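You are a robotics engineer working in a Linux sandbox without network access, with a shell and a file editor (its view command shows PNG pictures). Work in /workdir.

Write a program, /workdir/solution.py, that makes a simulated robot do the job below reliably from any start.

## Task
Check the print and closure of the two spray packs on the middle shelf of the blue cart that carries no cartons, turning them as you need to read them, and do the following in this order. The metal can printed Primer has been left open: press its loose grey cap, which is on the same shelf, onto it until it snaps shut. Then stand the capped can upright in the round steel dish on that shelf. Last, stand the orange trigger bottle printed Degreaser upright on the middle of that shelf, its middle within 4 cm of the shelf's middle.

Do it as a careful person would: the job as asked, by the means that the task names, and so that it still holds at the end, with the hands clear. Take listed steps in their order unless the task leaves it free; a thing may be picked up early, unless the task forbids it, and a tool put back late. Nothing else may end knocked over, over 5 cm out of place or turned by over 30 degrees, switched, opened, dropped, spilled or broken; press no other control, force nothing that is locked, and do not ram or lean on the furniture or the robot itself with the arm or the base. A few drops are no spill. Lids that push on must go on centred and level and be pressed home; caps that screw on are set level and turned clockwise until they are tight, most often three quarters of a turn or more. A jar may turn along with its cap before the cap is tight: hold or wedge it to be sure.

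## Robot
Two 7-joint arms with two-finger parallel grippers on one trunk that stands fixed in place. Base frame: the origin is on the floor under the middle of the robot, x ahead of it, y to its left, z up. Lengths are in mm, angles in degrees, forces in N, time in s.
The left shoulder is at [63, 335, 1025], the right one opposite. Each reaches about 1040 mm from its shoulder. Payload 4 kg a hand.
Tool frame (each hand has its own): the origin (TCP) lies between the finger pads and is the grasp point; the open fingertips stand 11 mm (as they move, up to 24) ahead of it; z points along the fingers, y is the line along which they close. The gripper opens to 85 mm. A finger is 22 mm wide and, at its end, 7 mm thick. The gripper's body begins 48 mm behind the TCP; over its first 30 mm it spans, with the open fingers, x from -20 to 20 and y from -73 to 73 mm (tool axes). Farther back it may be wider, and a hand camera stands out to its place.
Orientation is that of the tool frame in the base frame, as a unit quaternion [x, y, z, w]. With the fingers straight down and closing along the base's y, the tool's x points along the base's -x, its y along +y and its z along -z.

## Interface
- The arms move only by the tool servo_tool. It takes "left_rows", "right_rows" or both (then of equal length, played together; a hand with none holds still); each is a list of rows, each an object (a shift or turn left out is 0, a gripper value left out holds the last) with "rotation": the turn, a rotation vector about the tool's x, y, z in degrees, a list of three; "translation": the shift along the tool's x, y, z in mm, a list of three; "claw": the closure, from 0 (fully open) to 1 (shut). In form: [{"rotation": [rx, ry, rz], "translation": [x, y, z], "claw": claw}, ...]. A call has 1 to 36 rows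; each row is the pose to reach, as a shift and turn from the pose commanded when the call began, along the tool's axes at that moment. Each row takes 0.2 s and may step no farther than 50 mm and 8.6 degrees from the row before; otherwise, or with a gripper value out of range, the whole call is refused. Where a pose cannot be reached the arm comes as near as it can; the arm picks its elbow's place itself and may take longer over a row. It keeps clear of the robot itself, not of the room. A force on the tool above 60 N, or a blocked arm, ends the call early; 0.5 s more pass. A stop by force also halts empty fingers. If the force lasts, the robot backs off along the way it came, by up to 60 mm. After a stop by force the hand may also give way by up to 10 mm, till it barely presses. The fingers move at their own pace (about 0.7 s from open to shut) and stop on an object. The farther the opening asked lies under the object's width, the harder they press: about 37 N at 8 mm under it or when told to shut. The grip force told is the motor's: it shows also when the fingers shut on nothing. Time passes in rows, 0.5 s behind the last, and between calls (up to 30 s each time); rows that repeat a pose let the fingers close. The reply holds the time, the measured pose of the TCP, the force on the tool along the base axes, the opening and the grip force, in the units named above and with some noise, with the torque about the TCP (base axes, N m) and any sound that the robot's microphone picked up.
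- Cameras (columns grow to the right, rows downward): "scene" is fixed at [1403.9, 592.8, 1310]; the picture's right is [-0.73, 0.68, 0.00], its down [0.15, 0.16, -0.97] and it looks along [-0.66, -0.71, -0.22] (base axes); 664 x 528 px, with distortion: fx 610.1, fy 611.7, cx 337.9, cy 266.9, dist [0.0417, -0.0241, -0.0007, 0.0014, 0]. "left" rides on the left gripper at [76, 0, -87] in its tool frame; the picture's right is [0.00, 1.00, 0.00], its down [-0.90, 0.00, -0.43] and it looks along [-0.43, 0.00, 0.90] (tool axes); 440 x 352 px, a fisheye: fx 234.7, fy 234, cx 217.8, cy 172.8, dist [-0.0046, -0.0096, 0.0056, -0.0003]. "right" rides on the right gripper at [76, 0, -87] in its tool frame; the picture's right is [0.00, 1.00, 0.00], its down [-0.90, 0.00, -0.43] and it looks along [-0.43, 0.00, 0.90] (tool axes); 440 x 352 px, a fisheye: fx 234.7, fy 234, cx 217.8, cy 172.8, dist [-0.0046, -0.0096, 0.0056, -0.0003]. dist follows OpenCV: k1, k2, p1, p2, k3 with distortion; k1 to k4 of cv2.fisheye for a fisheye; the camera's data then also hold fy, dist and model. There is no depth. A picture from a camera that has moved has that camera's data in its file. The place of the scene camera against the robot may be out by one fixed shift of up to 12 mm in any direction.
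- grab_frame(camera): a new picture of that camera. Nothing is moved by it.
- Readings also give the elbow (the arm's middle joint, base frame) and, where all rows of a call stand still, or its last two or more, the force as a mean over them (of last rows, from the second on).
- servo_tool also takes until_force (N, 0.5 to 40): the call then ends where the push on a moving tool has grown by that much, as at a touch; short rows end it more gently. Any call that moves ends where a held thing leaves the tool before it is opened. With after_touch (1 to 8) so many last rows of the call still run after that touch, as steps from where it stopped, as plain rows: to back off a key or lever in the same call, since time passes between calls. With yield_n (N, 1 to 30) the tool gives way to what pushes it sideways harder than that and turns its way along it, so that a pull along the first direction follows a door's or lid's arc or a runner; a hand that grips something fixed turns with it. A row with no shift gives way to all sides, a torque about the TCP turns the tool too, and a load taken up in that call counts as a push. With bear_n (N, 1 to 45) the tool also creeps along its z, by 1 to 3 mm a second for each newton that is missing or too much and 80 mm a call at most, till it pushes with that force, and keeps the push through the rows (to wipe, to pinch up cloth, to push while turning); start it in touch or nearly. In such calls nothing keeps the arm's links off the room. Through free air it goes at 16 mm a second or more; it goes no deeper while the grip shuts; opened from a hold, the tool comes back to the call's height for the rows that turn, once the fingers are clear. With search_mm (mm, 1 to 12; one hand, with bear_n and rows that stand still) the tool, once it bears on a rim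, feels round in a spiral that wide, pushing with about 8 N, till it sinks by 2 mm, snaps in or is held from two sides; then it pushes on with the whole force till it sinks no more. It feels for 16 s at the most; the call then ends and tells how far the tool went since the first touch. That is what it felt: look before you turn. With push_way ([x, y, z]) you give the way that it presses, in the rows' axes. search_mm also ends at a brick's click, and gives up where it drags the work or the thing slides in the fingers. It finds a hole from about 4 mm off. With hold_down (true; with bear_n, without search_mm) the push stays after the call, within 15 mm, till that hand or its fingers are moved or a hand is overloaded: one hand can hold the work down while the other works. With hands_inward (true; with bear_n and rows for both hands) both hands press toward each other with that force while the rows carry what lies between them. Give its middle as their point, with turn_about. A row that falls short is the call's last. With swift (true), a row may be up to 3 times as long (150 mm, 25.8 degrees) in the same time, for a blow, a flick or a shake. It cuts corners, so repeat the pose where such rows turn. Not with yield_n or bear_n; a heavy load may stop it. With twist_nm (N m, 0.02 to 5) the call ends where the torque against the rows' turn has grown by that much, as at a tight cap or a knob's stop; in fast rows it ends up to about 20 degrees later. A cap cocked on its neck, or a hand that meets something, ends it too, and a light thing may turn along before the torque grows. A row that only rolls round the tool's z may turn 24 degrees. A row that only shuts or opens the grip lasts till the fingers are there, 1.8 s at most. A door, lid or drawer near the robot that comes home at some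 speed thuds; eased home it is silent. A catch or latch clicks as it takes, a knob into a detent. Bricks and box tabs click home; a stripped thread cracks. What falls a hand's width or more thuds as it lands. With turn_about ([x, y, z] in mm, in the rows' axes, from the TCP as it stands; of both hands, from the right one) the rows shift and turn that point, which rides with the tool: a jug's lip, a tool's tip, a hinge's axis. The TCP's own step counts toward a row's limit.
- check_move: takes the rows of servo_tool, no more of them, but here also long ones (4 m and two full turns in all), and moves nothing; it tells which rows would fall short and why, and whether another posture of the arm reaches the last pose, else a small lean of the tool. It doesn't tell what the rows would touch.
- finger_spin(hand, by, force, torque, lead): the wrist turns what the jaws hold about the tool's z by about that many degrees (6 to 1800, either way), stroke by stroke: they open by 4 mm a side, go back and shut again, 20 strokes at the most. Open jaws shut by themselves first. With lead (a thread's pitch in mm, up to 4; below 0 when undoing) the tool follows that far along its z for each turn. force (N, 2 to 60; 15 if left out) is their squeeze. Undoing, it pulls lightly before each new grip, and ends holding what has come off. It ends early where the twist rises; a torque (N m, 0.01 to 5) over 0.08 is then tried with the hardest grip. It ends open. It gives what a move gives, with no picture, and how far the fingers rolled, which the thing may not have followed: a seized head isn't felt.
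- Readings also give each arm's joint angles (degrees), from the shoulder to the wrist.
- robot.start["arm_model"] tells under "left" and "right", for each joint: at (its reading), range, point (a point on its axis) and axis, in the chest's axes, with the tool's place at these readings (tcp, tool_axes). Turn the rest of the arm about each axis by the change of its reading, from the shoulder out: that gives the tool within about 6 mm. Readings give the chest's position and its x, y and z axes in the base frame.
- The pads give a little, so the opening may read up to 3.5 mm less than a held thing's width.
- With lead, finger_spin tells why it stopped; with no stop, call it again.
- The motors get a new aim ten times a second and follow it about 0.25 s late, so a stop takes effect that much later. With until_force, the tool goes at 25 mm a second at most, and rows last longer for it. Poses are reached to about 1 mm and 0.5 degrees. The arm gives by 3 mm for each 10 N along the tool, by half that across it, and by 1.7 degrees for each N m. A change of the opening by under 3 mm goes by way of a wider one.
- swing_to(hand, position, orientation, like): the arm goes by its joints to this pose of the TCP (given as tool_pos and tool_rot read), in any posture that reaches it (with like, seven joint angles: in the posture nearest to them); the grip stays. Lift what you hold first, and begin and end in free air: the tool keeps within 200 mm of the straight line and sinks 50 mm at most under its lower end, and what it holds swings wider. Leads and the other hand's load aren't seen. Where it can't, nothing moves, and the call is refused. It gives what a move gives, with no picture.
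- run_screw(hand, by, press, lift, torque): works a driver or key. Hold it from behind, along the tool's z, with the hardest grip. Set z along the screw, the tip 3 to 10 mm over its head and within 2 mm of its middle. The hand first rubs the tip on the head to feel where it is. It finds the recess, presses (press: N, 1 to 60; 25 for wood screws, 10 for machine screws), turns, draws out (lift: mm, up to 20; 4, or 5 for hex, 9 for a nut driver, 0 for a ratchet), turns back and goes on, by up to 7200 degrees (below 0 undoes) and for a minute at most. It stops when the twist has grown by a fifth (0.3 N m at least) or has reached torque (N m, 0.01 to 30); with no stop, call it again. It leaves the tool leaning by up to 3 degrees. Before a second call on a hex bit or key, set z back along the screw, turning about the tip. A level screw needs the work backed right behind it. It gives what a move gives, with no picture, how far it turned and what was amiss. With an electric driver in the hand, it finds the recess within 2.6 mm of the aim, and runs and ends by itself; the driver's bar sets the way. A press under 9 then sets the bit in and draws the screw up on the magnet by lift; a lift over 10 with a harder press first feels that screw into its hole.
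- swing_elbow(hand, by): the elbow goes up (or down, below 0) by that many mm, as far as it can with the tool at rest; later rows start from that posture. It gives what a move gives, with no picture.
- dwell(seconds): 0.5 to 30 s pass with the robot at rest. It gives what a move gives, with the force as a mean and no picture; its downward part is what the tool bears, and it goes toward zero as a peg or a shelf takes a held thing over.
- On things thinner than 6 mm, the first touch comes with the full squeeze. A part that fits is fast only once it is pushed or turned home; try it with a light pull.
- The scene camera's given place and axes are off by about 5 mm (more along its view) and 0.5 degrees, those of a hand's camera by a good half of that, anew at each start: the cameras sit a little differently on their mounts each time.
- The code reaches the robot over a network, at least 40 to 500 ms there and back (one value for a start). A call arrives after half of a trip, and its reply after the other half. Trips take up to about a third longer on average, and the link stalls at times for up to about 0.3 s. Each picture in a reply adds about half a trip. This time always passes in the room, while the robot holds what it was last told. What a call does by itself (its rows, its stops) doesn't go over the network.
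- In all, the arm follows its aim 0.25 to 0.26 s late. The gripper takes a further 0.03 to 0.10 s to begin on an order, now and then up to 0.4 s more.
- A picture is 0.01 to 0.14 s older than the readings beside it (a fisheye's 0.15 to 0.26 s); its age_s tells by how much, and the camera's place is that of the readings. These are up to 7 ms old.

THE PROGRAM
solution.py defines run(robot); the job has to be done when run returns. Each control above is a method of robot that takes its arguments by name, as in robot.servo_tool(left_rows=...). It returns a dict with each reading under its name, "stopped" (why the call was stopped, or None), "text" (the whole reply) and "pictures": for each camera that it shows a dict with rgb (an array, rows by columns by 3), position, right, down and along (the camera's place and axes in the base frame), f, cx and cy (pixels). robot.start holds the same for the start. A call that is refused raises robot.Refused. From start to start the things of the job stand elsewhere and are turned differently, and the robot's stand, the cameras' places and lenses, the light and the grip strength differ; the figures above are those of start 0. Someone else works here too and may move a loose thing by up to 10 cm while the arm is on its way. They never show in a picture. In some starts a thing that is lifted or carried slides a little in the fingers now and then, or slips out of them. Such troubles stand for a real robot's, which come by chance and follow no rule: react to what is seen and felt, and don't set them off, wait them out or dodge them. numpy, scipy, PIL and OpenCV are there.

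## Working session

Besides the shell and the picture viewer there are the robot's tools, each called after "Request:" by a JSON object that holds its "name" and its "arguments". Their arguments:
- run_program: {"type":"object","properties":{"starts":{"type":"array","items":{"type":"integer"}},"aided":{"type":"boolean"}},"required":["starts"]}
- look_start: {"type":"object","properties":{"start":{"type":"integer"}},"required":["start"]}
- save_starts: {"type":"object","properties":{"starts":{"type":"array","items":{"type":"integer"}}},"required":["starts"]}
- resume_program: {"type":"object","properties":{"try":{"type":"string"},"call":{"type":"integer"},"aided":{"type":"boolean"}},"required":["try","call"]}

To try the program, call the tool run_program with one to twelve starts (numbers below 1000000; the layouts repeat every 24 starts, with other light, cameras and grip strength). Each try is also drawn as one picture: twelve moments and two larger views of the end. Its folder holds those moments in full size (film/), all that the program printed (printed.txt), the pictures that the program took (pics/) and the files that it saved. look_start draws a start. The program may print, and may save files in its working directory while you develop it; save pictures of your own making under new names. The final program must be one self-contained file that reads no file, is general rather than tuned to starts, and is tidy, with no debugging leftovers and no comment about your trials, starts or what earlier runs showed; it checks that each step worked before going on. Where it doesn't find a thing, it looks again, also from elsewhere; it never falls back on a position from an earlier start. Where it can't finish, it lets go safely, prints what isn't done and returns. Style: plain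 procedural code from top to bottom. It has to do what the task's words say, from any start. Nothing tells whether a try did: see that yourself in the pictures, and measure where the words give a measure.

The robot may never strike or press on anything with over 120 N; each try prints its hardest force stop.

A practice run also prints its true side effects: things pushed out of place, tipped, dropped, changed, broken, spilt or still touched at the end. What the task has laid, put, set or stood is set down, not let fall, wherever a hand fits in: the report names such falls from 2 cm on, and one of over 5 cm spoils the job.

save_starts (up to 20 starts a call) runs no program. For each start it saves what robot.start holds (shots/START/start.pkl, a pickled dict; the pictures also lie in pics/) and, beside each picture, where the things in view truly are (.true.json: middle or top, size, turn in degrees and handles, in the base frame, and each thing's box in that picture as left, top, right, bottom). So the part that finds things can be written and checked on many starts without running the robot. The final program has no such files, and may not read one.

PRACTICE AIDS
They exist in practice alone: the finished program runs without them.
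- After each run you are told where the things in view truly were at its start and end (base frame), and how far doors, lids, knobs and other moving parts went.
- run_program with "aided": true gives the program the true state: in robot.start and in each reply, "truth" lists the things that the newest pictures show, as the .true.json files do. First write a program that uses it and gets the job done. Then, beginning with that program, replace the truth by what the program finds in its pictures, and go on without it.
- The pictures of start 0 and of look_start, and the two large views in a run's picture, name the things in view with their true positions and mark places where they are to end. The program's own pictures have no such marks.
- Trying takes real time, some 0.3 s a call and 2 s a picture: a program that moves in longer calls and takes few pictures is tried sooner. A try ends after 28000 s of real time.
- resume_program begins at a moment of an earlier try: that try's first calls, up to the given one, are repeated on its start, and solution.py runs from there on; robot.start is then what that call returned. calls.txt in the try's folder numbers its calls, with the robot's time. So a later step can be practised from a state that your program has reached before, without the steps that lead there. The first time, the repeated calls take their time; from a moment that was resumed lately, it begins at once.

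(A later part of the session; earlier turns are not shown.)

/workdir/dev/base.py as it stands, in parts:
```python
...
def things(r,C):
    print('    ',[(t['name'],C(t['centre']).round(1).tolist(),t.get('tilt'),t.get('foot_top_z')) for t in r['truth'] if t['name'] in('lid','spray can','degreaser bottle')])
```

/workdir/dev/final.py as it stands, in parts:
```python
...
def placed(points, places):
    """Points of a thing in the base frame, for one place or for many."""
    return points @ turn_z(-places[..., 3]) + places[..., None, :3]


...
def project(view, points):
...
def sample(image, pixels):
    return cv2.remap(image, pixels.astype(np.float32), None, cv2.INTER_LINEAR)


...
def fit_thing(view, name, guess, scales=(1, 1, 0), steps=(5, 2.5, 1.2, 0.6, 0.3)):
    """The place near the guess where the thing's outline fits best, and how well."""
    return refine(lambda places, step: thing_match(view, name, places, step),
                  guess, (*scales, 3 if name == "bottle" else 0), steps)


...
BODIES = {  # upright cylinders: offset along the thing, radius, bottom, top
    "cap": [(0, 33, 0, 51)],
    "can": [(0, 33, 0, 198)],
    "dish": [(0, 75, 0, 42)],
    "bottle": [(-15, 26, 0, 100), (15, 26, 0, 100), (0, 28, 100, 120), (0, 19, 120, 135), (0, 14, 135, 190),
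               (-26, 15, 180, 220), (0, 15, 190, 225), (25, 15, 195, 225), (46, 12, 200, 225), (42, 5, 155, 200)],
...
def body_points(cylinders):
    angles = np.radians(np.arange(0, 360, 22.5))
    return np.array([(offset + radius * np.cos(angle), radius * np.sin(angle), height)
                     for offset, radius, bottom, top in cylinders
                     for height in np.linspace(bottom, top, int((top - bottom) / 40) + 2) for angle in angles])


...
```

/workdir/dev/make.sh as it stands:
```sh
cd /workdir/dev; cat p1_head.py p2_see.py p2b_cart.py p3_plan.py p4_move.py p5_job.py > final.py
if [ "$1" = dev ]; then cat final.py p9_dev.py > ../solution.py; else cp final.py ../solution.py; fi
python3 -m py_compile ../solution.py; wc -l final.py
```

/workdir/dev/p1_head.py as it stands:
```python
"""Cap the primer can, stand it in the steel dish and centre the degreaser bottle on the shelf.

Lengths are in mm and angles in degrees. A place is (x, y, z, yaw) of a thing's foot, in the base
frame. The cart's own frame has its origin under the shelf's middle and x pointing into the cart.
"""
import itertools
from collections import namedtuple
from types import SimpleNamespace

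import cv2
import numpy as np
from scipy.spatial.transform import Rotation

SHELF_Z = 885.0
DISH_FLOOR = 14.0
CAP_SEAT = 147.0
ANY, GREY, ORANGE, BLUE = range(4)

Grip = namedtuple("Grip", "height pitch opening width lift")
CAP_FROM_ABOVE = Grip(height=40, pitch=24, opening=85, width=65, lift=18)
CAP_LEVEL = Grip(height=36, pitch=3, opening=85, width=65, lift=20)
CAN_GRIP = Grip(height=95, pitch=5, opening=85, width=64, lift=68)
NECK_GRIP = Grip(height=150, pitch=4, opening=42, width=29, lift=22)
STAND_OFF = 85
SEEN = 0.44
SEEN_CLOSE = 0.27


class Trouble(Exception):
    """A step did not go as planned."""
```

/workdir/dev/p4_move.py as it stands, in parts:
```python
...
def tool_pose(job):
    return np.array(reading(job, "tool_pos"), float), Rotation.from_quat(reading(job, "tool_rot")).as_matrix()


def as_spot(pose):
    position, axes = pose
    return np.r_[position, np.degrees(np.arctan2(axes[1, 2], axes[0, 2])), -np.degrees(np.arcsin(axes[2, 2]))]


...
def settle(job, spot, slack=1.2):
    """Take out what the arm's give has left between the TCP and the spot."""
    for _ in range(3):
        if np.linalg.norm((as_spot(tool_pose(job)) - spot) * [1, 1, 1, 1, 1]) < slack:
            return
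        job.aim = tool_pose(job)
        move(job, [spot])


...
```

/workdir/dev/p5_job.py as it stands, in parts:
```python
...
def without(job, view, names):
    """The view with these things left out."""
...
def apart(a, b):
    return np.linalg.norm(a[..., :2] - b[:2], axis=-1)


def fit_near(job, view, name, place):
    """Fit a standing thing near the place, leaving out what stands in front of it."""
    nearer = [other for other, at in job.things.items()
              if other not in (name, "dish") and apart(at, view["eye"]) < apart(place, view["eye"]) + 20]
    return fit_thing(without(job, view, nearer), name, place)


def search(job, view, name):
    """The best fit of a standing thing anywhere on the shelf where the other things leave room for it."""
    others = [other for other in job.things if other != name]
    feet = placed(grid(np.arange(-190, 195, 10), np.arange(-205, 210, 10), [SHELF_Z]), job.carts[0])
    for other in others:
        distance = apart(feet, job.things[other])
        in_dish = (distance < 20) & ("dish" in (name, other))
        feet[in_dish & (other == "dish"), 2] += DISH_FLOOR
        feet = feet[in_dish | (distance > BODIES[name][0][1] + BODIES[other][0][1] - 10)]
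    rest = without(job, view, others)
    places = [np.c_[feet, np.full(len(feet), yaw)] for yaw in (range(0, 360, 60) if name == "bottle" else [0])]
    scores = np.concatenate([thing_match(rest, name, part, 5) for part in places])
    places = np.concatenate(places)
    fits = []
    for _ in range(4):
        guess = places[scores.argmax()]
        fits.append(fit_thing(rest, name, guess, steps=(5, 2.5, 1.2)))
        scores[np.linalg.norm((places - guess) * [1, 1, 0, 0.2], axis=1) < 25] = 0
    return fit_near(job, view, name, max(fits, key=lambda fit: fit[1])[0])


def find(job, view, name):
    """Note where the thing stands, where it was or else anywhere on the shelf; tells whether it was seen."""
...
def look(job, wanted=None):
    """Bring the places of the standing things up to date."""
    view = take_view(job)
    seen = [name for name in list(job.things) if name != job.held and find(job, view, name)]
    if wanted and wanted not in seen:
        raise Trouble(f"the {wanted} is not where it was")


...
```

```bash
cd /workdir; cut -c1-230 runs/011_start0/log.txt
```

```text
      TRUE can [736. -17. 885.] yaw 0.0 tilt 0.0
      TRUE bottle [919.   99.7 885. ] yaw 90.0 tilt 0.0
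1 t10 r use_hand/swing [-472.  -140.9 1340.2   45.2   -5.1] F [ 1.  -0.1 -0.1] o 85.0 0.0 q [ 62 -31  13 134 -37 -25  42]  
2 t15 r use_hand/swing [-496.9 -746.  1339.8  -50.    -5.2] F [-0.6  0.4 -0.1] o 85.0 0.0 q [-26 -31  16 134 -42 -29  48]  
3 t22 l use_hand/swing [-500.9   65.5 1339.8  -23.2   -5. ] F [ 0.3  0.4 -0.7] o 85.0 0.0 q [ 60 -31  12 134 -38 -26  43]  
4 t25 l use_hand/swing [-336.9   -5.  1045.2   -0.7   24.9] F [ 0.4  0.1 -0.7] o 85.0 0.0 q [ 20  26 -41 120 -66 -56  49]  
      TRUE cap [-157.6  116.4  885. ] yaw 0.0 tilt 0.0
      TRUE dish [ -98.7 -131.1  885. ] yaw 0.0 tilt 0.0
5 t26 l survey/travel [-338.    -4.7 1045.1   -0.9   25.3] F [-0.2  0.5  0.5] o 85.0 0.0 q [ 20  26 -41 120 -66 -56  49]  
   pic 0 call 6
      cart [881.9 -46.9   0.   -9.5] 0.65
      fit can [-149.6   -3.2  885.     0. ] 0.61 err [ 0.5 -2.1  0.   0. ]
      ^search 0.5s
      fit bottle [  6.7 141.5 885.   91.5] 0.63 err [-3.2 -4.1  0.   1.5]
      ^search 1.6s
      fit dish [ -99.3 -132.8  885.     0. ] 0.62 err [-0.6 -1.6  0.   0. ]
      ^search 0.2s
      fit cap [-158.1  113.7  885.     0. ] 0.75 err [-0.5 -2.7  0.   0. ]
      ^search 0.1s
>>> Next: press the cap onto the can
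      stance left cap inf [-158.1  113.7  885.     0. ] yaw -48 0.2s
      stance right cap inf [-158.1  113.7  885.     0. ] yaw -48 0.2s
      stance left cap 193 [-158.1  113.7  885.     0. ] yaw 0 0.1s
      stance right cap 193 [-158.1  113.7  885.     0. ] yaw 0 0.2s
      stance left cap 265 [-186.3  113.2  885.     0. ] yaw 0 0.7s
      stance right cap 244 [-186.3  113.2  885.     0. ] yaw 0 0.7s
7 t34 l close_in/travel [-240.4  113.6  958.     0.5   24.1] F [ 0.6 -0.5  0.3] o 85.0 0.1 q [  3  41 -35 120 -35 -54  35]  
   pic 1 call 8
      fit can [-150.5   -2.3  885.     0. ] 0.71 err [-0.4 -1.3  0.   0. ]
      fit bottle [  9.8 143.3 885.   89.7] 0.57 err [-0.1 -2.3  0.  -0.3]
      fit dish [-102.8 -133.2  885.     0. ] 0.40 err [-4.1 -2.1  0.   0. ]
      fit dish [-102.7 -133.3  885.     0. ] 0.40 err [-4.  -2.2  0.   0. ]
      ^search 0.2s
      fit cap [-159.4  114.4  885.     0. ] 0.79 err [-1.8 -2.   0.   0. ]
9 t37 l pick_up/close_in [-201.7  113.9  940.5    0.5   24.1] F [ 0.8  0.1 -0.5] o 85.0 0.0 q [  3  45 -34 113 -33 -52  37]  
10 t38 l close_in/settle [-200.4  114.1  941.7    0.3   23.8] F [ 0.5 -0.2  0.3] o 85.0 0.0 q [  3  45 -33 113 -32 -52  37]  
   pic 2 call 11
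      fit cap [-159.1  114.8  885.     0. ] 0.75 err [-1.5 -1.6  0.   0. ]
12 t41 l pick_up/close_in [-161.4  115.7  924.9    0.3   23.8] F [-1.3  0.6 -0.7] o 85.0 0.1 q [  4  50 -31 106 -31 -48  38]  
   pic 3 call 13
      fit cap [-159.   114.8  885.     0. ] 0.71 err [-1.4 -1.6  0.   0. ]
14 t43 l pick_up/close_in [-161.5  115.7  924.9    0.3   23.8] F [-0.3 -0.1 -0.5] o 64.9 37.0 q [  4  50 -31 106 -31 -48  38]  
      hold [  2.6  -0.  -39.9   9.7] err [-1.5  0.3  0.   0. ]
15 t44 l pick_up/lift [-161.9  114.3  944.     0.1   23.8] F [-1.1 -0.2  0. ] o 64.9 35.9 q [  3  47 -32 106 -33 -46  40]  
   pic 4 call 16
      inhand 0.43
      hold [  2.6   0.  -40.8   9.7] err [-2.1 -0.1 -0.8  0. ]
      stance left cap 265 [-186.3  113.2  885.     0. ] yaw 0 0.6s
17 t47 l put_down/travel [-188.7  112.6  945.1    0.1   23.8] F [0.8 0.2 0.2] o 64.9 36.5 q [  4  45 -33 111 -33 -50  38]  
   pic 5 call 18
      inhand 0.39
      hold [  2.6   0.  -40.2   9.7] err [-1.8 -0.1 -0.1  0. ]
19 t50 l cap_the_can/put_down [-188.2  112.9  925.2    0.3   23.8] F [0.4 0.  0.9] o 64.9 35.9 q [  4  48 -32 111 -31 -52  36] stopped in row 10 (left hand): the force on the tool changed by as much as was asked; the commanded pos
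   pic 6 call 20
      inhand 0.40
      hold [  2.6  -0.  -40.2   9.7] err [-2.2  0.1  0.   0. ]
21 t51 l let_go/set_opening [-188.2  112.8  925.2    0.3   23.8] F [ 0.5 -0.2 -0.6] o 85.1 0.2 q [  4  48 -32 111 -31 -52  36]  
22 t54 l put_down/let_go [-266.8  112.6  958.7    0.3   23.8] F [-0.2  1.   0.2] o 85.1 0.0 q [  4  39 -35 125 -34 -57  32]  
      stance left cap 386 [-185.6  113.   885.     0. ] yaw 0 0.1s
      stance right cap 367 [-185.6  113.   885.     0. ] yaw 0 0.1s
      stance left cap 0 [-150.5   -2.3 1032.     0. ] yaw 0 0.0s
      stance right cap 0 [-150.5   -2.3 1032.     0. ] yaw 0 0.0s
23 t56 l close_in/travel [-273.9  111.5  925.5    0.5    3.2] F [-0.2  0.8  0. ] o 85.1 0.1 q [  11   62  -27  129  -15 -101   20]  
   pic 7 call 24
      fit can [-144.7   -5.9  885.     0. ] 0.65 err [ 5.4 -4.8  0.   0. ]
      fit bottle [ 12.9 143.2 885.   89.7] 0.67 err [ 3.  -2.4  0.  -0.3]
      fit dish [ -98.2 -133.2  885.     0. ] 0.51 err [ 0.5 -2.1  0.   0. ]
      fit cap [-185.6  111.   885.     0. ] 0.80 err [-1.2 -1.7  0.   0. ]
25 t60 l pick_up/close_in [-231.4  111.5  923.8    0.5    3.2] F [-0.9  1.   0.2] o 85.1 0.0 q [ 10  61 -25 122 -14 -93  21]  
   pic 8 call 26
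      fit cap [-184.9  111.2  885.     0. ] 0.73 err [-0.5 -1.5  0.   0. ]
27 t63 l pick_up/close_in [-187.9  111.9  920.8    0.5    3.2] F [-0.2 -0.2  0.2] o 85.1 0.0 q [ 10  62 -24 114 -12 -85  22]  
   pic 9 call 28
      fit cap [-185.5  111.   885.     0. ] 0.67 err [-1.1 -1.6  0.   0. ]
29 t64 l pick_up/close_in [-188.1  111.7  921.     0.5    3.2] F [-0.2  0.2  0.7] o 64.8 36.2 q [ 10  62 -24 114 -12 -85  22]  
      hold [  2.6  -0.  -36.    9.5] err [-2.2 -0.1  0.   0. ]
30 t66 l pick_up/lift [-188.6  111.1  939.4    0.5    3.2] F [ 0.4 -0.3 -0.6] o 64.8 36.6 q [  9  59 -26 115 -13 -84  23]  
   pic 10 call 31
      inhand 0.45
      hold [  2.6   0.  -36.    9.5] err [-1.8 -0.5 -0.6  0. ]
      stance left cap 0 [-144.7   -5.9 1032.     0. ] yaw 0 0.1s
32 t69 l cap_the_can/travel [-232.1   -7.   985.7    0.5    3.2] F [ 0.2  0.5 -0.4] o 64.8 36.5 q [ 22  55 -33 114 -31 -87  31]  
   pic 11 call 33
      inhand 0.50
      hold [  2.6  -0.  -36.6   9.5] err [-1.2 -0.2 -0.9  0. ]
   pic 12 call 34
      fit can [-149.7   -2.7  885.     0. ] 0.60 err [ 0.4 -1.6  0.   0. ]
      fit bottle [ 11.3 143.9 885.   97.2] 0.62 err [ 1.5 -1.8  0.   7.2]
      fit dish [ -99.9 -131.8  885.     0. ] 0.62 err [-1.2 -0.6  0.   0. ]
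35 t72 l <module>/cap_the_can [-232.    -6.9 1101.9    0.5   -8. ] F [-0.9 -0.1  0.3] o 64.8 36.8 q [ 22  47 -33 113 -29 -89  33]  
36 t78 l <module>/cap_the_can [-152.2   -3.1 1080.1    0.6    3.2] F [0.1 0.9 0.2] o 64.8 36.5 q [ 18  46 -33  99 -35 -66  42]  
37 t80 l <module>/cap_the_can [-152.9   -2.1 1069.1    0.6    3.2] F [-0.1 -0.1  0.3] o 64.8 36.5 q [ 18  48 -33 100 -34 -67  40] stopped in row 9 (left hand): the force on the tool changed by as much as was asked; the commanded p
   pic 13 call 38
      inhand 0.28
      hold [  2.6   0.  -36.    9.5] err [-2.3 -0.3  0.1  0. ]
39 t83 l cap_the_can/press_home [-152.8   -2.2 1067.8    0.7    2. ] F [-3.6  3.  19.7] o 64.8 36.8 q [ 19  48 -32 100 -32 -69  39]  {'heard': 'snap'}
40 t86 l cap_the_can/press_home [-152.    -2.3 1067.9    0.6    2.5] F [ 2.4 -0.6  1.4] o 64.8 35.7 q [ 19  48 -32 100 -33 -68  39]  
41 t87 l let_go/set_opening [-152.    -2.2 1068.1    0.7    3.3] F [ 1.   0.6 -0.7] o 85.2 0.2 q [ 19  48 -32 100 -34 -67  40]  
42 t90 l press_home/let_go [-236.5   -2.8 1072.2    0.7    3.2] F [-0.1 -0.6  0. ] o 85.2 0.1 q [ 21  42 -34 114 -38 -77  36]  
43 t92 l survey/travel [-331.8   -7.3 1044.4    0.5   24.5] F [ 0.5 -0.9  0.2] o 85.2 0.1 q [ 19  28 -43 118 -67 -59  50]  
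   pic 14 call 44
      cart [881.3 -46.9   0.   -9.6] 0.64
      fit can [-149.6   -3.9  885.     0. ] 0.64 err [-0.6 -2.   0.   0. ]
      fit bottle [  7.3 141.6 885.   91.5] 0.65 err [-2.5 -4.   0.   1.5]
      fit dish [ -99.2 -132.9  885.     0. ] 0.69 err [-0.5 -1.7  0.   0. ]
>>> Next: stand the can in the dish
      stance left can 124 [-149.6   -3.9  885.     0. ] yaw 0 0.1s
      stance right can 124 [-149.6   -3.9  885.     0. ] yaw 0 0.1s
      stance left can 2 [ -99.2 -132.9  899.     0. ] yaw 0 0.1s
      stance right can 2 [ -99.2 -132.9  899.     0. ] yaw 0 0.1s
45 t95 l close_in/travel [-238.3   -3.9  986.4    0.2    5.1] F [0.3 0.3 0. ] o 85.2 0.0 q [ 24  52 -30 115 -33 -84  29]  
   pic 15 call 46
      fit can [-151.5   -3.5  885.     0. ] 0.58 err [-2.6 -1.6  0.   0. ]
      fit bottle [ 10.1 143.3 885.   95.4] 0.65 err [ 0.2 -2.3  0.   5.4]
      fit dish [-100.3 -132.3  885.     0. ] 0.68 err [-1.6 -1.2  0.   0. ]
47 t98 l pick_up/close_in [-196.6   -3.9  983.1    0.4    5.1] F [-0.2  0.2 -0.6] o 85.2 0.0 q [ 22  54 -29 108 -31 -78  31]  
   pic 16 call 48
      fit can [-151.8   -3.7  885.     0. ] 0.51 err [-2.9 -1.8  0.   0. ]
49 t101 l pick_up/close_in [-154.6   -4.3  979.     0.4    5.1] F [ 0.3  0.8 -0.4] o 85.2 0.1 q [ 21  56 -28 101 -29 -72  33]  
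   pic 17 call 50
      fit can [-150.2   -3.8  885.     0. ] 0.54 err [-1.2 -1.9  0.   0. ]
51 t102 l pick_up/close_in [-154.8   -4.1  979.9    0.5    4.9] F [1.5 2.1 0.3] o 65.0 36.5 q [ 21  56 -28 101 -29 -73  33]  
      TRUE cap [-148.4   -4.8 1032. ] yaw 0.0 tilt 0.0
      hold [  4.7   0.  -94.9   9.5] err [-2.6 -0.3  0.   0. ]
52 t105 l pick_up/lift [-155.    -3.8 1047.7    0.5    5.1] F [-0.2  0.6 -3.9] o 65.0 36.4 q [ 20  48 -30 100 -34 -66  38]  
      TRUE cap [-147.6   -3.7 1100. ] yaw 0.0 tilt 0.0
   pic 18 call 53
      inhand 0.55
      hold [  5.9  -0.  -96.    9.5] err [-1.5 -0.  -0.3  0. ]
   pic 19 call 54
      fit bottle [ 10.7 143.9 885.   98.1] 0.61 err [ 0.9 -1.8  0.   8.1]
      fit dish [-100.7 -133.1  885.     0. ] 0.40 err [-1.9 -2.   0.   0. ]
      fit dish [-100.2 -133.   885.     0. ] 0.40 err [-1.5 -1.9  0.   0. ]
      ^search 0.1s
      stance left can 2 [-100.3 -132.3  899.     0. ] yaw 0 0.1s
55 t109 l put_down/travel [-107.5 -132.9 1047.1    0.6    5.1] F [ 0.  -0.2 -3.7] o 65.0 36.4 q [ 33  58 -30  75 -45 -62  53]  
      TRUE cap [-100.5 -132.5 1099. ] yaw 0.0 tilt 0.0
   pic 20 call 56
      inhand 0.56
      hold [  6.4  -0.  -95.7   9.5] err [-0.5 -0.3 -0.6  0. ]
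57 t115 l stand_can_in_dish/put_down [-106.3 -133.4  993.7    0.4    4.9] F [ 0.7  0.8 -2.4] o 65.0 36.6 q [ 33  63 -29  75 -40 -65  48] stopped in row 25 (left hand): the force on the tool changed by as much as was asked; the com
      TRUE cap [ -99.4 -133.3 1046. ] yaw 0.0 tilt 0.0
   pic 21 call 58
      inhand 0.56
      hold [  6.1  -0.  -95.4   9.5] err [-0.8 -0.1 -0.7  0. ]
59 t117 l let_go/set_opening [-107.2 -132.8  994.     0.5    4.9] F [-0.3 -0.4  0.3] o 85.2 0.0 q [ 33  63 -29  75 -40 -65  48]  
60 t120 l put_down/let_go [-192.1 -133.2 1000.8    0.4    4.9] F [-0.3 -0.5  0.1] o 85.2 0.0 q [ 36  58 -31  90 -43 -76  43]  
61 t122 l survey/travel [-330.7   -7.5 1043.8    0.1   24.8] F [-0.2  1.2 -0.3] o 85.2 0.1 q [ 20  28 -42 118 -66 -58  49]  
   pic 22 call 62
      cart [880.7 -47.5   0.   -9.9] 0.59
      fit can [-103.9 -133.5  899.    -0.1] 0.60 err [-4.6 -0.2  0.   0. ]
      fit bottle [  7.  141.7 885.   92.4] 0.64 err [-2.8 -3.9  0.   2.4]
      fit dish [ -99.8 -133.2  885.     0. ] 0.61 err [-1.1 -2.   0.   0. ]
>>> Next: stand the bottle on the middle of the shelf
      stance left bottle 911 [  7.  141.7 885.   92.4] yaw 12 0.1s
      stance right bottle 911 [  7.  141.7 885.   92.4] yaw 12 0.1s
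      stance left bottle 0 [ -2.3  -6.  885.   92.4] yaw 0 0.1s
      stance right bottle 0 [ -2.3  -6.  885.   92.4] yaw 0 0.1s
63 t127 l close_in/travel [ -77.7  123.9 1040.2   11.6    4. ] F [-0.4 -0.5 -0.2] o 85.2 0.0 q [ 12  53 -28  90 -34 -63  41]  
   pic 23 call 64
      fit can [-100.3 -127.9  899.    -0.1] 0.06 err [-1.   5.4  0.   0. ]
      fit can [180.9 180.2 885.    0. ] 0.32 err [280.2 313.5 -14.    0. ]
      ^search 0.4s
      fit bottle [  7.3 144.  885.   90. ] 0.62 err [-2.5 -1.7  0.   0. ]
      fit dish [ -99.2 -131.2  885.     0. ] 0.28 err [-0.4 -0.1  0.   0. ]
      fit dish [ -97.8 -145.7  885.     0. ] 0.25 err [  0.9 -14.6   0.    0. ]
      ^search 0.1s
65 t129 l close_in/set_opening [ -78.5  123.8 1040.3   12.1    4. ] F [-0.7 -0.3 -0.2] o 42.1 0.1 q [ 12  53 -28  90 -35 -63  41]  
66 t132 l pick_up/close_in [ -35.6  134.1 1037.4   12.1    4. ] F [ 1.1  1.  -0.1] o 42.1 0.0 q [ 11  57 -28  81 -34 -58  44]  
   pic 24 call 67
      fit bottle [  6.9 143.3 885.   93. ] 0.53 err [-3.  -2.3  0.   3. ]
68 t135 l pick_up/close_in [   5.2  142.5 1035.4   12.1    4. ] F [-0.1 -0.5  0. ] o 42.1 0.0 q [ 11  60 -26  71 -35 -52  47]  
   pic 25 call 69
      fit bottle [  7.5 143.7 885.   94.2] 0.44 err [-2.4 -1.9  0.   4.2]
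70 t136 l pick_up/close_in [   5.2  142.8 1035.3   12.1    4. ] F [-0.5  1.7  1.1] o 28.1 36.9 q [ 11  60 -26  71 -35 -52  46]  
      hold [   2.4    0.  -150.3   92.1] err [-2.5 -1.4  0.   4.2]
71 t138 l pick_up/lift [   5.2  141.8 1056.    12.1    4.1] F [-1.   0.1 -5.1] o 28.1 36.8 q [ 12  58 -26  71 -37 -50  48]  
   pic 26 call 72
      inhand 0.39
      hold [   1.5   -0.  -149.1   88.5] err [-3.6 -1.6  1.9  0.6]
   pic 27 call 73
      fit can [-103.9 -133.5  899.    -0.1] 0.00 err [-4.6 -0.2  0.   0. ]
      fit can [ 247.7 -230.3  885.     0. ] 0.44 err [347. -97. -14.   0.]
      ^search 0.5s
      fit dish [ -99.8 -133.2  885.     0. ] 0.00 err [-1.1 -2.   0.   0. ]
      fit dish [ 213.6 -254.5  885.     0. ] 0.20 err [ 312.3 -123.4    0.     0. ]
      ^search 0.1s
      stance left bottle 0 [ -2.3  -6.  885.   90.6] yaw 0 0.1s
74 t143 l put_down/travel [  -2.7   -5.8 1056.2    0.     4.1] F [-0.6 -0.4 -4.7] o 28.1 36.8 q [ 19  60 -29  68 -34 -46  50]  
   pic 28 call 75
      inhand 0.40
      hold [   1.5   -0.  -148.5   89.4] err [-3.3 -0.9  1.7  1.4]
76 t147 l centre_bottle/put_down [  -3.1   -5.  1035.5    0.1    3.9] F [ 1.2  0.  -3.9] o 28.1 36.6 q [ 19  62 -28  68 -31 -48  48] stopped in row 12 (left hand): the force on the tool changed by as much as was asked; the command
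   pic 29 call 77
      inhand 0.45
      hold [   2.8   -0.  -149.4   88.5] err [-3.4 -0.4  1.1  0.6]
78 t150 l let_go/set_opening [  -3.    -5.2 1034.3    0.1    3.9] F [ 0.3 -0.6  0.1] o 42.3 0.1 q [ 19  62 -28  68 -31 -48  48]  
79 t151 l put_down/let_go [  -2.9   -6.8 1035.1    0.1    3.9] F [-0.2  0.1  0.4] o 42.3 0.1 q [ 19  62 -28  68 -32 -48  48]  
80 t153 l put_down/let_go [ -86.7   -6.  1042.    -0.1    3.9] F [-1.  -0.7 -1. ] o 42.3 0.2 q [ 18  54 -30  87 -31 -60  42]  
81 t157 l survey/travel [-331.9   -6.8 1045.7   -0.3   25.1] F [ 0.1 -0.5 -0.3] o 42.3 0.1 q [ 20  27 -41 119 -67 -56  50]  
82 t158 l survey/set_opening [-332.2   -6.9 1045.6   -0.3   25.1] F [-0.3  0.1  0.3] o 85.3 0.1 q [ 20  27 -41 119 -67 -56  50]  
   pic 30 call 83
      cart [881.9 -46.9   0.   -9.9] 0.63
      fit can [-101.4 -134.8  899.    -0.1] 0.63 err [-2.  -1.5  0.   0. ]
      fit bottle [  0.1  -3.4 885.   77.7] 0.66 err [-2.3 -2.7  0.  -0.3]
      fit dish [ -99.6 -132.7  885.     0. ] 0.59 err [-0.9 -1.6  0.   0. ]
>>> Done: the can is capped and stands in the dish, the bottle stands on the middle of the shelf.
```

View /workdir/runs/011_start0/film.png

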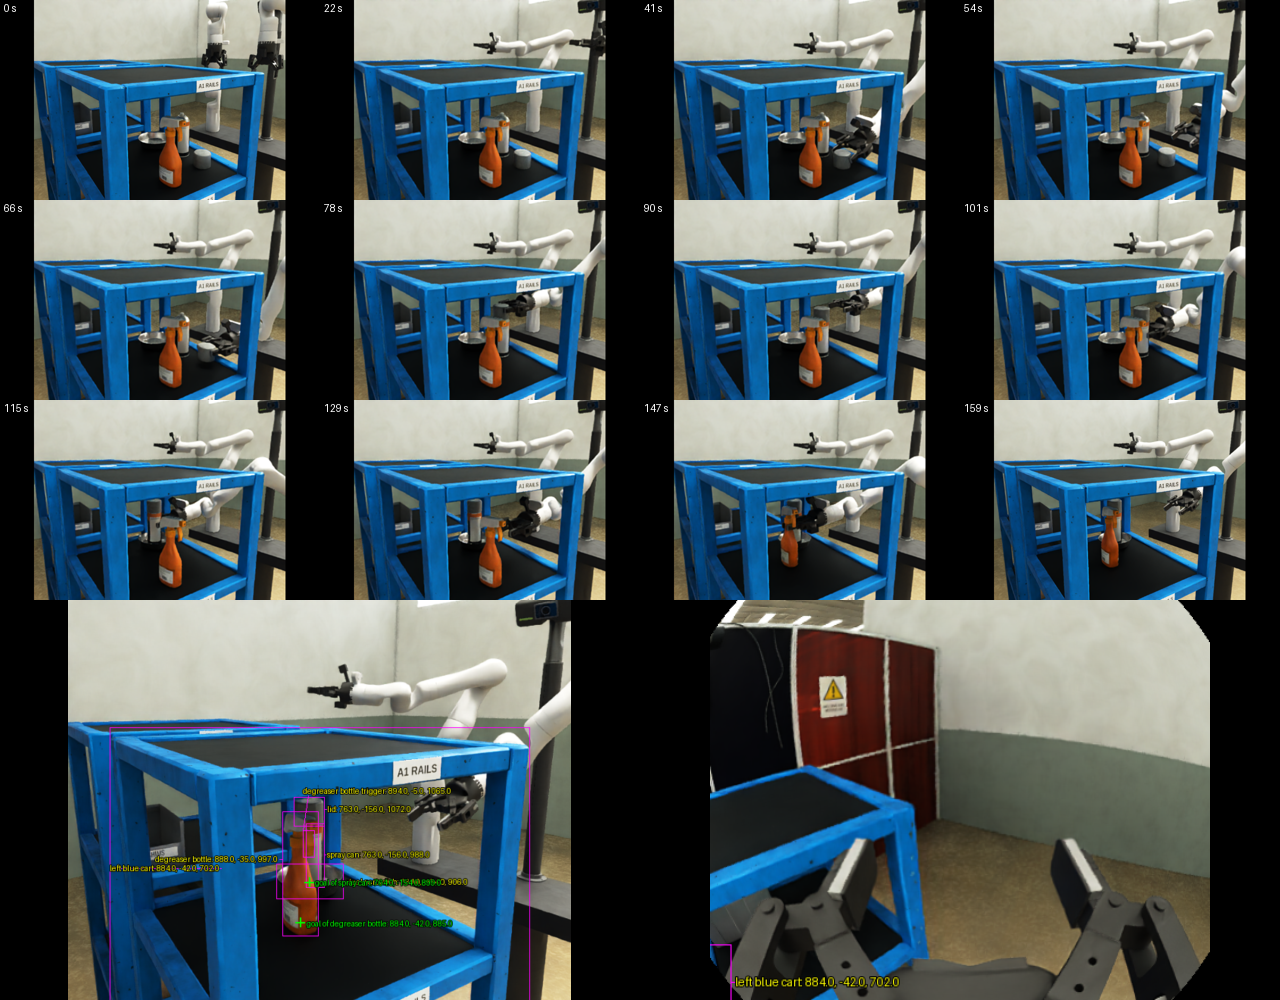

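```bash
cd /workdir/dev; python3 - <<'E'
s=open('p5_job.py').read()
old=s[s.index('def fit_near('):s.index('def search(')]
new='''def clear_view(job, view, name, place):
    """The view without what stands in front of the place."""
    return without(job, view, [other for other, at in job.things.items() if other not in (name, "dish")
                               and apart(at, view["eye"]) < apart(place, view["eye"]) + 20])


def in_sight(job, view, name):
    place = job.things[name]
    pixels = project(view, placed(body_points(BODIES[name]), place))
    return sample(clear_view(job, view, name, place)["free"], pixels[None]).mean() > 0.7


def fit_near(job, view, name, place):
    return fit_thing(clear_view(job, view, name, place), name, place)


'''
s=s.replace(old,new)
s=s.replace('''    seen = [name for name in list(job.things) if name != job.held and find(job, view, name)]
''','''    names = [name for name in job.things if name == wanted or name != job.held and in_sight(job, view, name)]
    seen = [name for name in names if find(job, view, name)]
''')
open('p5_job.py','w').write(s)
s=open('p4_move.py').read()
s=s.replace("(as_spot(tool_pose(job)) - spot) * [1, 1, 1, 1, 1]","as_spot(tool_pose(job)) - spot")
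open('p4_move.py','w').write(s)
E
sh make.sh dev
```

```text
942 final.py
```

Request:
{"name": "run_program", "arguments": {"starts": [25,26,27,28,29,30,31,32,33,34,35,42], "aided": true}}

```text
start 25: the program ran to its end; ended at 213 s after 118 calls; force stops 0; side effects: spray tipped; spray on the floor; picture: runs/012_start25/film.png
truly, at the start (base frame, mm): spray can middle [737.0, 1.0, 974.0], turned -90.0 degrees; dish top [765.0, -136.0, 899.0], turned -90.0 degrees; degreaser bottle middle [920.0, 126.0, 997.0], turned -90.0 degrees; left blue cart middle shelf top [885.0, -24.0, 885.0], turned -100.0 degrees
truly, at the end (base frame, mm): spray can middle [764.0, -136.0, 988.0], turned -91.0 degrees; dish top [765.0, -136.0, 899.0], turned -90.0 degrees; degreaser bottle middle [400.0, -265.0, 22.0], turned 82.0 degrees; left blue cart middle shelf top [885.0, -24.0, 885.0], turned -100.0 degrees; lid middle [764.0, -136.0, 1072.0], turned -91.0 degrees; steel parts dish middle [765.0, -136.0, 906.0], turned -90.0 degrees
truly, parts that move: degreaser bottle trigger turns from 0 (shut) to 20 (open) degrees: -0 at the start, -0 to -0 on the way, -0 at the end
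Next: press the cap onto the can
Next: stand the can in the dish
Next: stand the bottle on the middle of the shelf
Next: stand the bottle on the middle of the shelf
Trouble: there is no room to handle the bottle
Next: stand the bottle on the middle of the shelf
Trouble: there is no room to handle the bottle
Next: stand the bottle on the middle of the shelf
Trouble: there is no room to handle the bottle
Next: stand the bottle on the middle of the shelf
Trouble: there is no room to handle the bottle
Next: stand the bottle on the middle of the shelf
Trouble: there is no room to handle the bottle
Next: stand the bottle on the middle of the shelf
Trouble: there is no room to handle the bottle
Next: stand the bottle on the middle of the shelf
Trouble: there is no room to handle the bottle
Next: stand the bottle on the middle of the shelf
Trouble: there is no room to handle the bottle
Next: stand the bottle on the middle of the shelf
Trouble: there is no room to handle the bottle
Not done: stand the bottle on the middle of the shelf

start 26: the program ran to its end; ended at 475 s after 232 calls; force stops 0; side effects: none; picture: runs/012_start26/film.png
truly, at the start (base frame, mm): spray can middle [787.0, -89.0, 974.0], turned -90.0 degrees; dish top [815.0, -225.0, 899.0], turned -90.0 degrees; degreaser bottle middle [970.0, 37.0, 997.0], turned -90.0 degrees; left blue cart middle shelf top [935.0, -114.0, 885.0], turned -100.0 degrees
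truly, at the end (base frame, mm): spray can middle [817.0, -226.0, 988.0], turned -95.0 degrees; dish top [815.0, -225.0, 899.0], turned -90.0 degrees; degreaser bottle middle [968.0, 34.0, 997.0], turned -88.0 degrees; left blue cart middle shelf top [935.0, -114.0, 885.0], turned -100.0 degrees; degreaser bottle trigger middle [967.0, 64.0, 1065.0], turned to -0.0 degrees (shut 0.0, open 20.0); lid middle [817.0, -226.0, 1072.0], turned -95.0 degrees; steel parts dish middle [815.0, -225.0, 906.0], turned -90.0 degrees; left blue cart middle [935.0, -114.0, 702.0], turned -100.0 degrees
truly, parts that move: degreaser bottle trigger turns from 0 (shut) to 20 (open) degrees: -0 at the start, -0 to -0 on the way, -0 at the end
Next: press the cap onto the can
Next: stand the can in the dish
Next: stand the bottle on the middle of the shelf
Trouble: a move ended early: out of reach
Next: stand the bottle on the middle of the shelf
Trouble: a move ended early: out of reach
Next: stand the bottle on the middle of the shelf
Trouble: a move ended early: out of reach
Next: stand the bottle on the middle of the shelf
Trouble: a move ended early: out of reach
Next: stand the bottle on the middle of the shelf
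Trouble: a move ended early: out of reach
Next: stand the bottle on the middle of the shelf
Trouble: a move ended early: out of reach
Next: stand the bottle on the middle of the shelf
Trouble: a move ended early: out of reach
Next: stand the bottle on the middle of the shelf
Trouble: a move ended early: out of reach
Next: stand the bottle on the middle of the shelf
Trouble: a move ended early: out of reach
Next: stand the bottle on the middle of the shelf
Trouble: a move ended early: out of reach
Not done: stand the bottle on the middle of the shelf

start 27: the program ran to its end; ended at 207 s after 122 calls; force stops 0; side effects: none; picture: runs/012_start27/film.png
truly, at the start (base frame, mm): spray can middle [787.0, -200.0, 974.0], turned -90.0 degrees; dish top [815.0, -337.0, 899.0], turned -90.0 degrees; degreaser bottle middle [970.0, -75.0, 997.0], turned -90.0 degrees; left blue cart middle shelf top [935.0, -225.0, 885.0], turned -100.0 degrees
truly, at the end (base frame, mm): spray can middle [814.0, -338.0, 988.0], turned -96.0 degrees; dish top [815.0, -337.0, 899.0], turned -90.0 degrees; degreaser bottle middle [936.0, -215.0, 997.0], turned -103.0 degrees; left blue cart middle shelf top [935.0, -225.0, 885.0], turned -100.0 degrees; lid middle [814.0, -338.0, 1072.0], turned -95.0 degrees; steel parts dish middle [815.0, -337.0, 906.0], turned -90.0 degrees; degreaser bottle trigger middle [943.0, -185.0, 1065.0], turned to -0.0 degrees (shut 0.0, open 20.0); left blue cart middle [935.0, -225.0, 702.0], turned -100.0 degrees
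truly, parts that move: degreaser bottle trigger turns from 0 (shut) to 20 (open) degrees: -0 at the start, -0 to -0 on the way, -0 at the end
Next: press the cap onto the can
Next: stand the can in the dish
Next: stand the bottle on the middle of the shelf
Trouble: a move ended early: out of reach
Next: stand the bottle on the middle of the shelf
Trouble: a move ended early: out of reach
Next: stand the bottle on the middle of the shelf
Done: the can is capped and stands in the dish, the bottle stands on the middle of the shelf.

start 28: the program ran to its end; ended at 153 s after 88 calls; force stops 0; side effects: none; picture: runs/012_start28/film.png
truly, at the start (base frame, mm): spray can middle [737.0, -184.0, 974.0], turned -90.0 degrees; dish top [765.0, -321.0, 899.0], turned -90.0 degrees; degreaser bottle middle [920.0, -59.0, 997.0], turned -90.0 degrees; left blue cart middle shelf top [885.0, -209.0, 885.0], turned -100.0 degrees; lid middle [750.0, -67.0, 911.0], turned -90.0 degrees
truly, at the end (base frame, mm): spray can middle [766.0, -320.0, 988.0], turned -96.0 degrees; dish top [765.0, -321.0, 899.0], turned -90.0 degrees; degreaser bottle middle [887.0, -200.0, 997.0], turned -114.0 degrees; left blue cart middle shelf top [885.0, -209.0, 885.0], turned -100.0 degrees; lid middle [766.0, -320.0, 1072.0], turned -95.0 degrees; steel parts dish middle [765.0, -321.0, 906.0], turned -90.0 degrees; degreaser bottle trigger middle [899.0, -172.0, 1065.0], turned to -0.0 degrees (shut 0.0, open 20.0); left blue cart middle [885.0, -209.0, 702.0], turned -100.0 degrees
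truly, parts that move: degreaser bottle trigger turns from 0 (shut) to 20 (open) degrees: -0 at the start, -0 to -0 on the way, -0 at the end
Next: press the cap onto the can
Next: stand the can in the dish
Next: stand the bottle on the middle of the shelf
Done: the can is capped and stands in the dish, the bottle stands on the middle of the shelf.

start 29: the program ran to its end; ended at 387 s after 233 calls; force stops 0; side effects: none; picture: runs/012_start29/film.png
truly, at the start (base frame, mm): spray can middle [822.0, -17.0, 974.0], turned -90.0 degrees; dish top [850.0, -154.0, 899.0], turned -90.0 degrees; degreaser bottle middle [1005.0, 108.0, 997.0], turned -90.0 degrees; left blue cart middle shelf top [970.0, -42.0, 885.0], turned -100.0 degrees
truly, at the end (base frame, mm): spray can middle [848.0, -154.0, 988.0], turned -90.0 degrees; dish top [850.0, -154.0, 899.0], turned -90.0 degrees; degreaser bottle middle [967.0, 106.0, 997.0], turned -89.0 degrees; left blue cart middle shelf top [970.0, -42.0, 885.0], turned -100.0 degrees; degreaser bottle trigger middle [966.0, 136.0, 1065.0], turned to -0.0 degrees (shut 0.0, open 20.0); lid middle [848.0, -154.0, 1072.0], turned -90.0 degrees; steel parts dish middle [850.0, -154.0, 906.0], turned -90.0 degrees; left blue cart middle [970.0, -42.0, 702.0], turned -100.0 degrees
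truly, parts that move: degreaser bottle trigger turns from 0 (shut) to 20 (open) degrees: -0 at the start, -0 to -0 on the way, -0 at the end
Next: press the cap onto the can
Next: stand the can in the dish
Next: stand the bottle on the middle of the shelf
Trouble: a move ended early: out of reach
Next: stand the bottle on the middle of the shelf
Trouble: a move ended early: out of reach
Next: stand the bottle on the middle of the shelf
Trouble: a move ended early: out of reach
Next: stand the bottle on the middle of the shelf
Trouble: a move ended early: out of reach
Next: stand the bottle on the middle of the shelf
Trouble: a move ended early: out of reach
Next: stand the bottle on the middle of the shelf
Trouble: a move ended early: out of reach
Next: stand the bottle on the middle of the shelf
Trouble: a move ended early: out of reach
Next: stand the bottle on the middle of the shelf
Trouble: a move ended early: out of reach
Next: stand the bottle on the middle of the shelf
Trouble: a move ended early: out of reach
Next: stand the bottle on the middle of the shelf
Trouble: a move ended early: out of reach
Not done: stand the bottle on the middle of the shelf

start 30: the program ran to its end; ended at 215 s after 118 calls; force stops 0; side effects: none; picture: runs/012_start30/film.png
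truly, at the start (base frame, mm): spray can middle [787.0, 49.0, 974.0], turned -90.0 degrees; dish top [815.0, -88.0, 899.0], turned -90.0 degrees; degreaser bottle middle [970.0, 174.0, 997.0], turned -90.0 degrees; left blue cart middle shelf top [935.0, 24.0, 885.0], turned -100.0 degrees
truly, at the end (base frame, mm): spray can middle [814.0, -86.0, 988.0], turned -91.0 degrees; dish top [815.0, -88.0, 899.0], turned -90.0 degrees; degreaser bottle middle [940.0, 30.0, 997.0], turned -110.0 degrees; left blue cart middle shelf top [935.0, 24.0, 885.0], turned -100.0 degrees; lid middle [814.0, -86.0, 1072.0], turned -89.0 degrees; steel parts dish middle [815.0, -88.0, 906.0], turned -90.0 degrees; degreaser bottle trigger middle [951.0, 58.0, 1065.0], turned to -0.0 degrees (shut 0.0, open 20.0); left blue cart middle [935.0, 24.0, 702.0], turned -100.0 degrees
truly, parts that move: degreaser bottle trigger turns from 0 (shut) to 20 (open) degrees: -0 at the start, -0 to -0 on the way, -0 at the end
Next: press the cap onto the can
Next: stand the can in the dish
Next: stand the bottle on the middle of the shelf
Trouble: the bottle did not come to stand where it should
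Next: stand the bottle on the middle of the shelf
Trouble: the bottle has slipped out
Done: the can is capped and stands in the dish, the bottle stands on the middle of the shelf.

start 31: the program ran to its end; ended at 227 s after 119 calls; force stops 0; side effects: spray tipped; spray was dropped, not set down; picture: runs/012_start31/film.png
truly, at the start (base frame, mm): spray can middle [666.0, -17.0, 974.0], turned -90.0 degrees; dish top [694.0, -153.0, 899.0], turned -90.0 degrees; degreaser bottle middle [849.0, 109.0, 997.0], turned -90.0 degrees; left blue cart middle shelf top [814.0, -42.0, 885.0], turned -100.0 degrees; lid middle [679.0, 100.0, 911.0], turned -90.0 degrees; steel parts dish middle [694.0, -153.0, 906.0], turned -90.0 degrees
truly, at the end (base frame, mm): spray can middle [694.0, -152.0, 988.0], turned -97.0 degrees; dish top [694.0, -154.0, 899.0], turned -90.0 degrees; degreaser bottle middle [972.0, -53.0, 910.0], turned -103.0 degrees; left blue cart middle shelf top [814.0, -42.0, 885.0], turned -100.0 degrees; lid middle [694.0, -152.0, 1072.0], turned -91.0 degrees; steel parts dish middle [694.0, -154.0, 906.0], turned -90.0 degrees
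truly, parts that move: degreaser bottle trigger turns from 0 (shut) to 20 (open) degrees: -0 at the start, -0 to -0 on the way, -0 at the end
Next: press the cap onto the can
Next: stand the can in the dish
Next: stand the bottle on the middle of the shelf
Trouble: a move ended early: stopped in row 12 (right hand): the held thing left the tool; the commanded pose is now the measured one
Next: stand the bottle on the middle of the shelf
Trouble: there is no free way
Next: stand the bottle on the middle of the shelf
Trouble: there is no free way
Next: stand the bottle on the middle of the shelf
Trouble: there is no free way
Next: stand the bottle on the middle of the shelf
Trouble: there is no free way
Next: stand the bottle on the middle of the shelf
Trouble: there is no room to handle the bottle
Next: stand the bottle on the middle of the shelf
Trouble: there is no free way
Next: stand the bottle on the middle of the shelf
Trouble: there is no free way
Next: stand the bottle on the middle of the shelf
Trouble: there is no free way
Next: stand the bottle on the middle of the shelf
Trouble: there is no room to handle the bottle
Not done: stand the bottle on the middle of the shelf

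start 32: the program ran to its end; ended at 160 s after 84 calls; force stops 0; side effects: none; picture: runs/012_start32/film.png
truly, at the start (base frame, mm): spray can middle [687.0, -79.0, 974.0], turned -90.0 degrees; dish top [715.0, -216.0, 899.0], turned -90.0 degrees; degreaser bottle middle [870.0, 46.0, 997.0], turned -90.0 degrees; left blue cart middle shelf top [835.0, -104.0, 885.0], turned -100.0 degrees; lid middle [700.0, 38.0, 911.0], turned -90.0 degrees
truly, at the end (base frame, mm): spray can middle [716.0, -214.0, 988.0], turned -95.0 degrees; dish top [715.0, -216.0, 899.0], turned -90.0 degrees; degreaser bottle middle [835.0, -90.0, 997.0], turned -114.0 degrees; left blue cart middle shelf top [835.0, -104.0, 885.0], turned -100.0 degrees; lid middle [716.0, -214.0, 1072.0], turned -94.0 degrees; steel parts dish middle [715.0, -216.0, 906.0], turned -90.0 degrees; degreaser bottle trigger middle [847.0, -62.0, 1065.0], turned to -0.0 degrees (shut 0.0, open 20.0); left blue cart middle [835.0, -104.0, 702.0], turned -100.0 degrees
truly, parts that move: degreaser bottle trigger turns from 0 (shut) to 20 (open) degrees: -0 at the start, -0 to -0 on the way, -0 at the end
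Next: press the cap onto the can
Next: stand the can in the dish
Next: stand the bottle on the middle of the shelf
Done: the can is capped and stands in the dish, the bottle stands on the middle of the shelf.

start 33: the program ran to its end; ended at 391 s after 225 calls; force stops 0; side effects: spray tipped; spray on the floor; picture: runs/012_start33/film.png
truly, at the start (base frame, mm): spray can middle [677.0, 33.0, 974.0], turned -90.0 degrees; dish top [705.0, -104.0, 899.0], turned -90.0 degrees; degreaser bottle middle [860.0, 158.0, 997.0], turned -90.0 degrees; left blue cart middle shelf top [825.0, 8.0, 885.0], turned -100.0 degrees; lid middle [690.0, 150.0, 911.0], turned -90.0 degrees
truly, at the end (base frame, mm): spray can middle [707.0, -100.0, 988.0], turned -95.0 degrees; dish top [705.0, -103.0, 899.0], turned -90.0 degrees; degreaser bottle middle [401.0, -229.0, 22.0], turned -27.0 degrees; left blue cart middle shelf top [825.0, 8.0, 885.0], turned -100.0 degrees; lid middle [707.0, -100.0, 1072.0], turned -94.0 degrees; steel parts dish middle [705.0, -103.0, 906.0], turned -90.0 degrees
truly, parts that move: degreaser bottle trigger turns from 0 (shut) to 20 (open) degrees: -0 at the start, -0 to -0 on the way, -0 at the end
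Next: press the cap onto the can
Next: stand the can in the dish
Next: stand the bottle on the middle of the shelf
Trouble: a move ended early: out of reach
Next: stand the bottle on the middle of the shelf
Trouble: a move ended early: out of reach
Next: stand the bottle on the middle of the shelf
Trouble: a move ended early: out of reach
Next: stand the bottle on the middle of the shelf
Trouble: a move ended early: out of reach
Next: stand the bottle on the middle of the shelf
Trouble: a move ended early: out of reach
Next: stand the bottle on the middle of the shelf
Trouble: a move ended early: out of reach
Next: stand the bottle on the middle of the shelf
Trouble: a move ended early: out of reach
Next: stand the bottle on the middle of the shelf
Trouble: a move ended early: out of reach
Next: stand the bottle on the middle of the shelf
Trouble: a move ended early: out of reach
Trouble: not found standing on the shelf: bottle
Not done: stand the bottle on the middle of the shelf

start 34: the program ran to its end; ended at 302 s after 155 calls; force stops 0; side effects: none; picture: runs/012_start34/film.png
truly, at the start (base frame, mm): spray can middle [787.0, -181.0, 974.0], turned -90.0 degrees; dish top [815.0, -318.0, 899.0], turned -90.0 degrees; degreaser bottle middle [970.0, -56.0, 997.0], turned -90.0 degrees; left blue cart middle shelf top [935.0, -206.0, 885.0], turned -100.0 degrees
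truly, at the end (base frame, mm): spray can middle [815.0, -318.0, 988.0], turned -91.0 degrees; dish top [815.0, -318.0, 899.0], turned -90.0 degrees; degreaser bottle middle [937.0, -199.0, 997.0], turned -108.0 degrees; left blue cart middle shelf top [935.0, -206.0, 885.0], turned -100.0 degrees; lid middle [815.0, -318.0, 1072.0], turned -90.0 degrees; steel parts dish middle [815.0, -318.0, 906.0], turned -90.0 degrees; degreaser bottle trigger middle [946.0, -170.0, 1065.0], turned to -0.0 degrees (shut 0.0, open 20.0); left blue cart middle [935.0, -206.0, 702.0], turned -100.0 degrees
truly, parts that move: degreaser bottle trigger turns from 0 (shut) to 20 (open) degrees: -0 at the start, -0 to -0 on the way, -0 at the end
Next: press the cap onto the can
Next: stand the can in the dish
Next: stand the bottle on the middle of the shelf
Trouble: a move ended early: out of reach
Next: stand the bottle on the middle of the shelf
Trouble: a move ended early: out of reach
Next: stand the bottle on the middle of the shelf
Trouble: a move ended early: out of reach
Next: stand the bottle on the middle of the shelf
Trouble: a move ended early: out of reach
Next: stand the bottle on the middle of the shelf
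Done: the can is capped and stands in the dish, the bottle stands on the middle of the shelf.

start 35: the program ran to its end; ended at 298 s after 154 calls; force stops 0; side effects: none; picture: runs/012_start35/film.png
truly, at the start (base frame, mm): spray can middle [787.0, -42.0, 974.0], turned -90.0 degrees; dish top [815.0, -179.0, 899.0], turned -90.0 degrees; degreaser bottle middle [970.0, 83.0, 997.0], turned -90.0 degrees; left blue cart middle shelf top [935.0, -67.0, 885.0], turned -100.0 degrees
truly, at the end (base frame, mm): spray can middle [816.0, -179.0, 988.0], turned -95.0 degrees; dish top [815.0, -179.0, 899.0], turned -90.0 degrees; degreaser bottle middle [932.0, -62.0, 997.0], turned -101.0 degrees; left blue cart middle shelf top [935.0, -67.0, 885.0], turned -100.0 degrees; lid middle [816.0, -179.0, 1072.0], turned -94.0 degrees; steel parts dish middle [815.0, -179.0, 906.0], turned -90.0 degrees; degreaser bottle trigger middle [938.0, -32.0, 1065.0], turned to -0.0 degrees (shut 0.0, open 20.0); left blue cart middle [935.0, -67.0, 702.0], turned -100.0 degrees
truly, parts that move: degreaser bottle trigger turns from 0 (shut) to 20 (open) degrees: -0 at the start, -0 to -0 on the way, -0 at the end
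Next: press the cap onto the can
Next: stand the can in the dish
Next: stand the bottle on the middle of the shelf
Trouble: a move ended early: out of reach
Next: stand the bottle on the middle of the shelf
Trouble: a move ended early: out of reach
Next: stand the bottle on the middle of the shelf
Trouble: a move ended early: out of reach
Next: stand the bottle on the middle of the shelf
Trouble: a move ended early: out of reach
Next: stand the bottle on the middle of the shelf
Trouble: a move ended early: out of reach
Done: the can is capped and stands in the dish, the bottle stands on the middle of the shelf.

start 42: the program ran to its end; ended at 28 s after 4 calls; force stops 0; side effects: none; picture: runs/012_start42/film.png
truly, at the start (base frame, mm): spray can middle [636.0, 83.0, 974.0], turned -90.0 degrees; dish top [664.0, -53.0, 899.0], turned -90.0 degrees; degreaser bottle middle [819.0, 209.0, 997.0], turned -90.0 degrees; left blue cart middle shelf top [784.0, 58.0, 885.0], turned -100.0 degrees; lid middle [649.0, 200.0, 911.0], turned -90.0 degrees; steel parts dish middle [664.0, -53.0, 906.0], turned -90.0 degrees
truly, at the end (base frame, mm): spray can middle [636.0, 83.0, 974.0], turned -90.0 degrees; dish top [664.0, -53.0, 899.0], turned -90.0 degrees; degreaser bottle middle [819.0, 209.0, 997.0], turned -90.0 degrees; left blue cart middle shelf top [784.0, 58.0, 885.0], turned -100.0 degrees; lid middle [649.0, 200.0, 911.0], turned -90.0 degrees; steel parts dish middle [664.0, -53.0, 906.0], turned -90.0 degrees; degreaser bottle trigger middle [819.0, 239.0, 1065.0], turned to -0.0 degrees (shut 0.0, open 20.0); left blue cart middle [784.0, 58.0, 702.0], turned -100.0 degrees
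truly, parts that move: degreaser bottle trigger turns from 0 (shut) to 20 (open) degrees: -0 at the start, -0 to -0 on the way, -0 at the end
Trouble: there is no free way
Trouble: there is no free way
Trouble: there is no free way
Trouble: there is no free way
Trouble: there is no free way
Trouble: there is no free way
Trouble: there is no free way
Trouble: there is no free way
Trouble: there is no free way
Trouble: there is no free way
Trouble: there is no free way
Trouble: there is no free way
Not done: press the cap onto the can; stand the can in the dish; stand the bottle on the middle of the shelf
```

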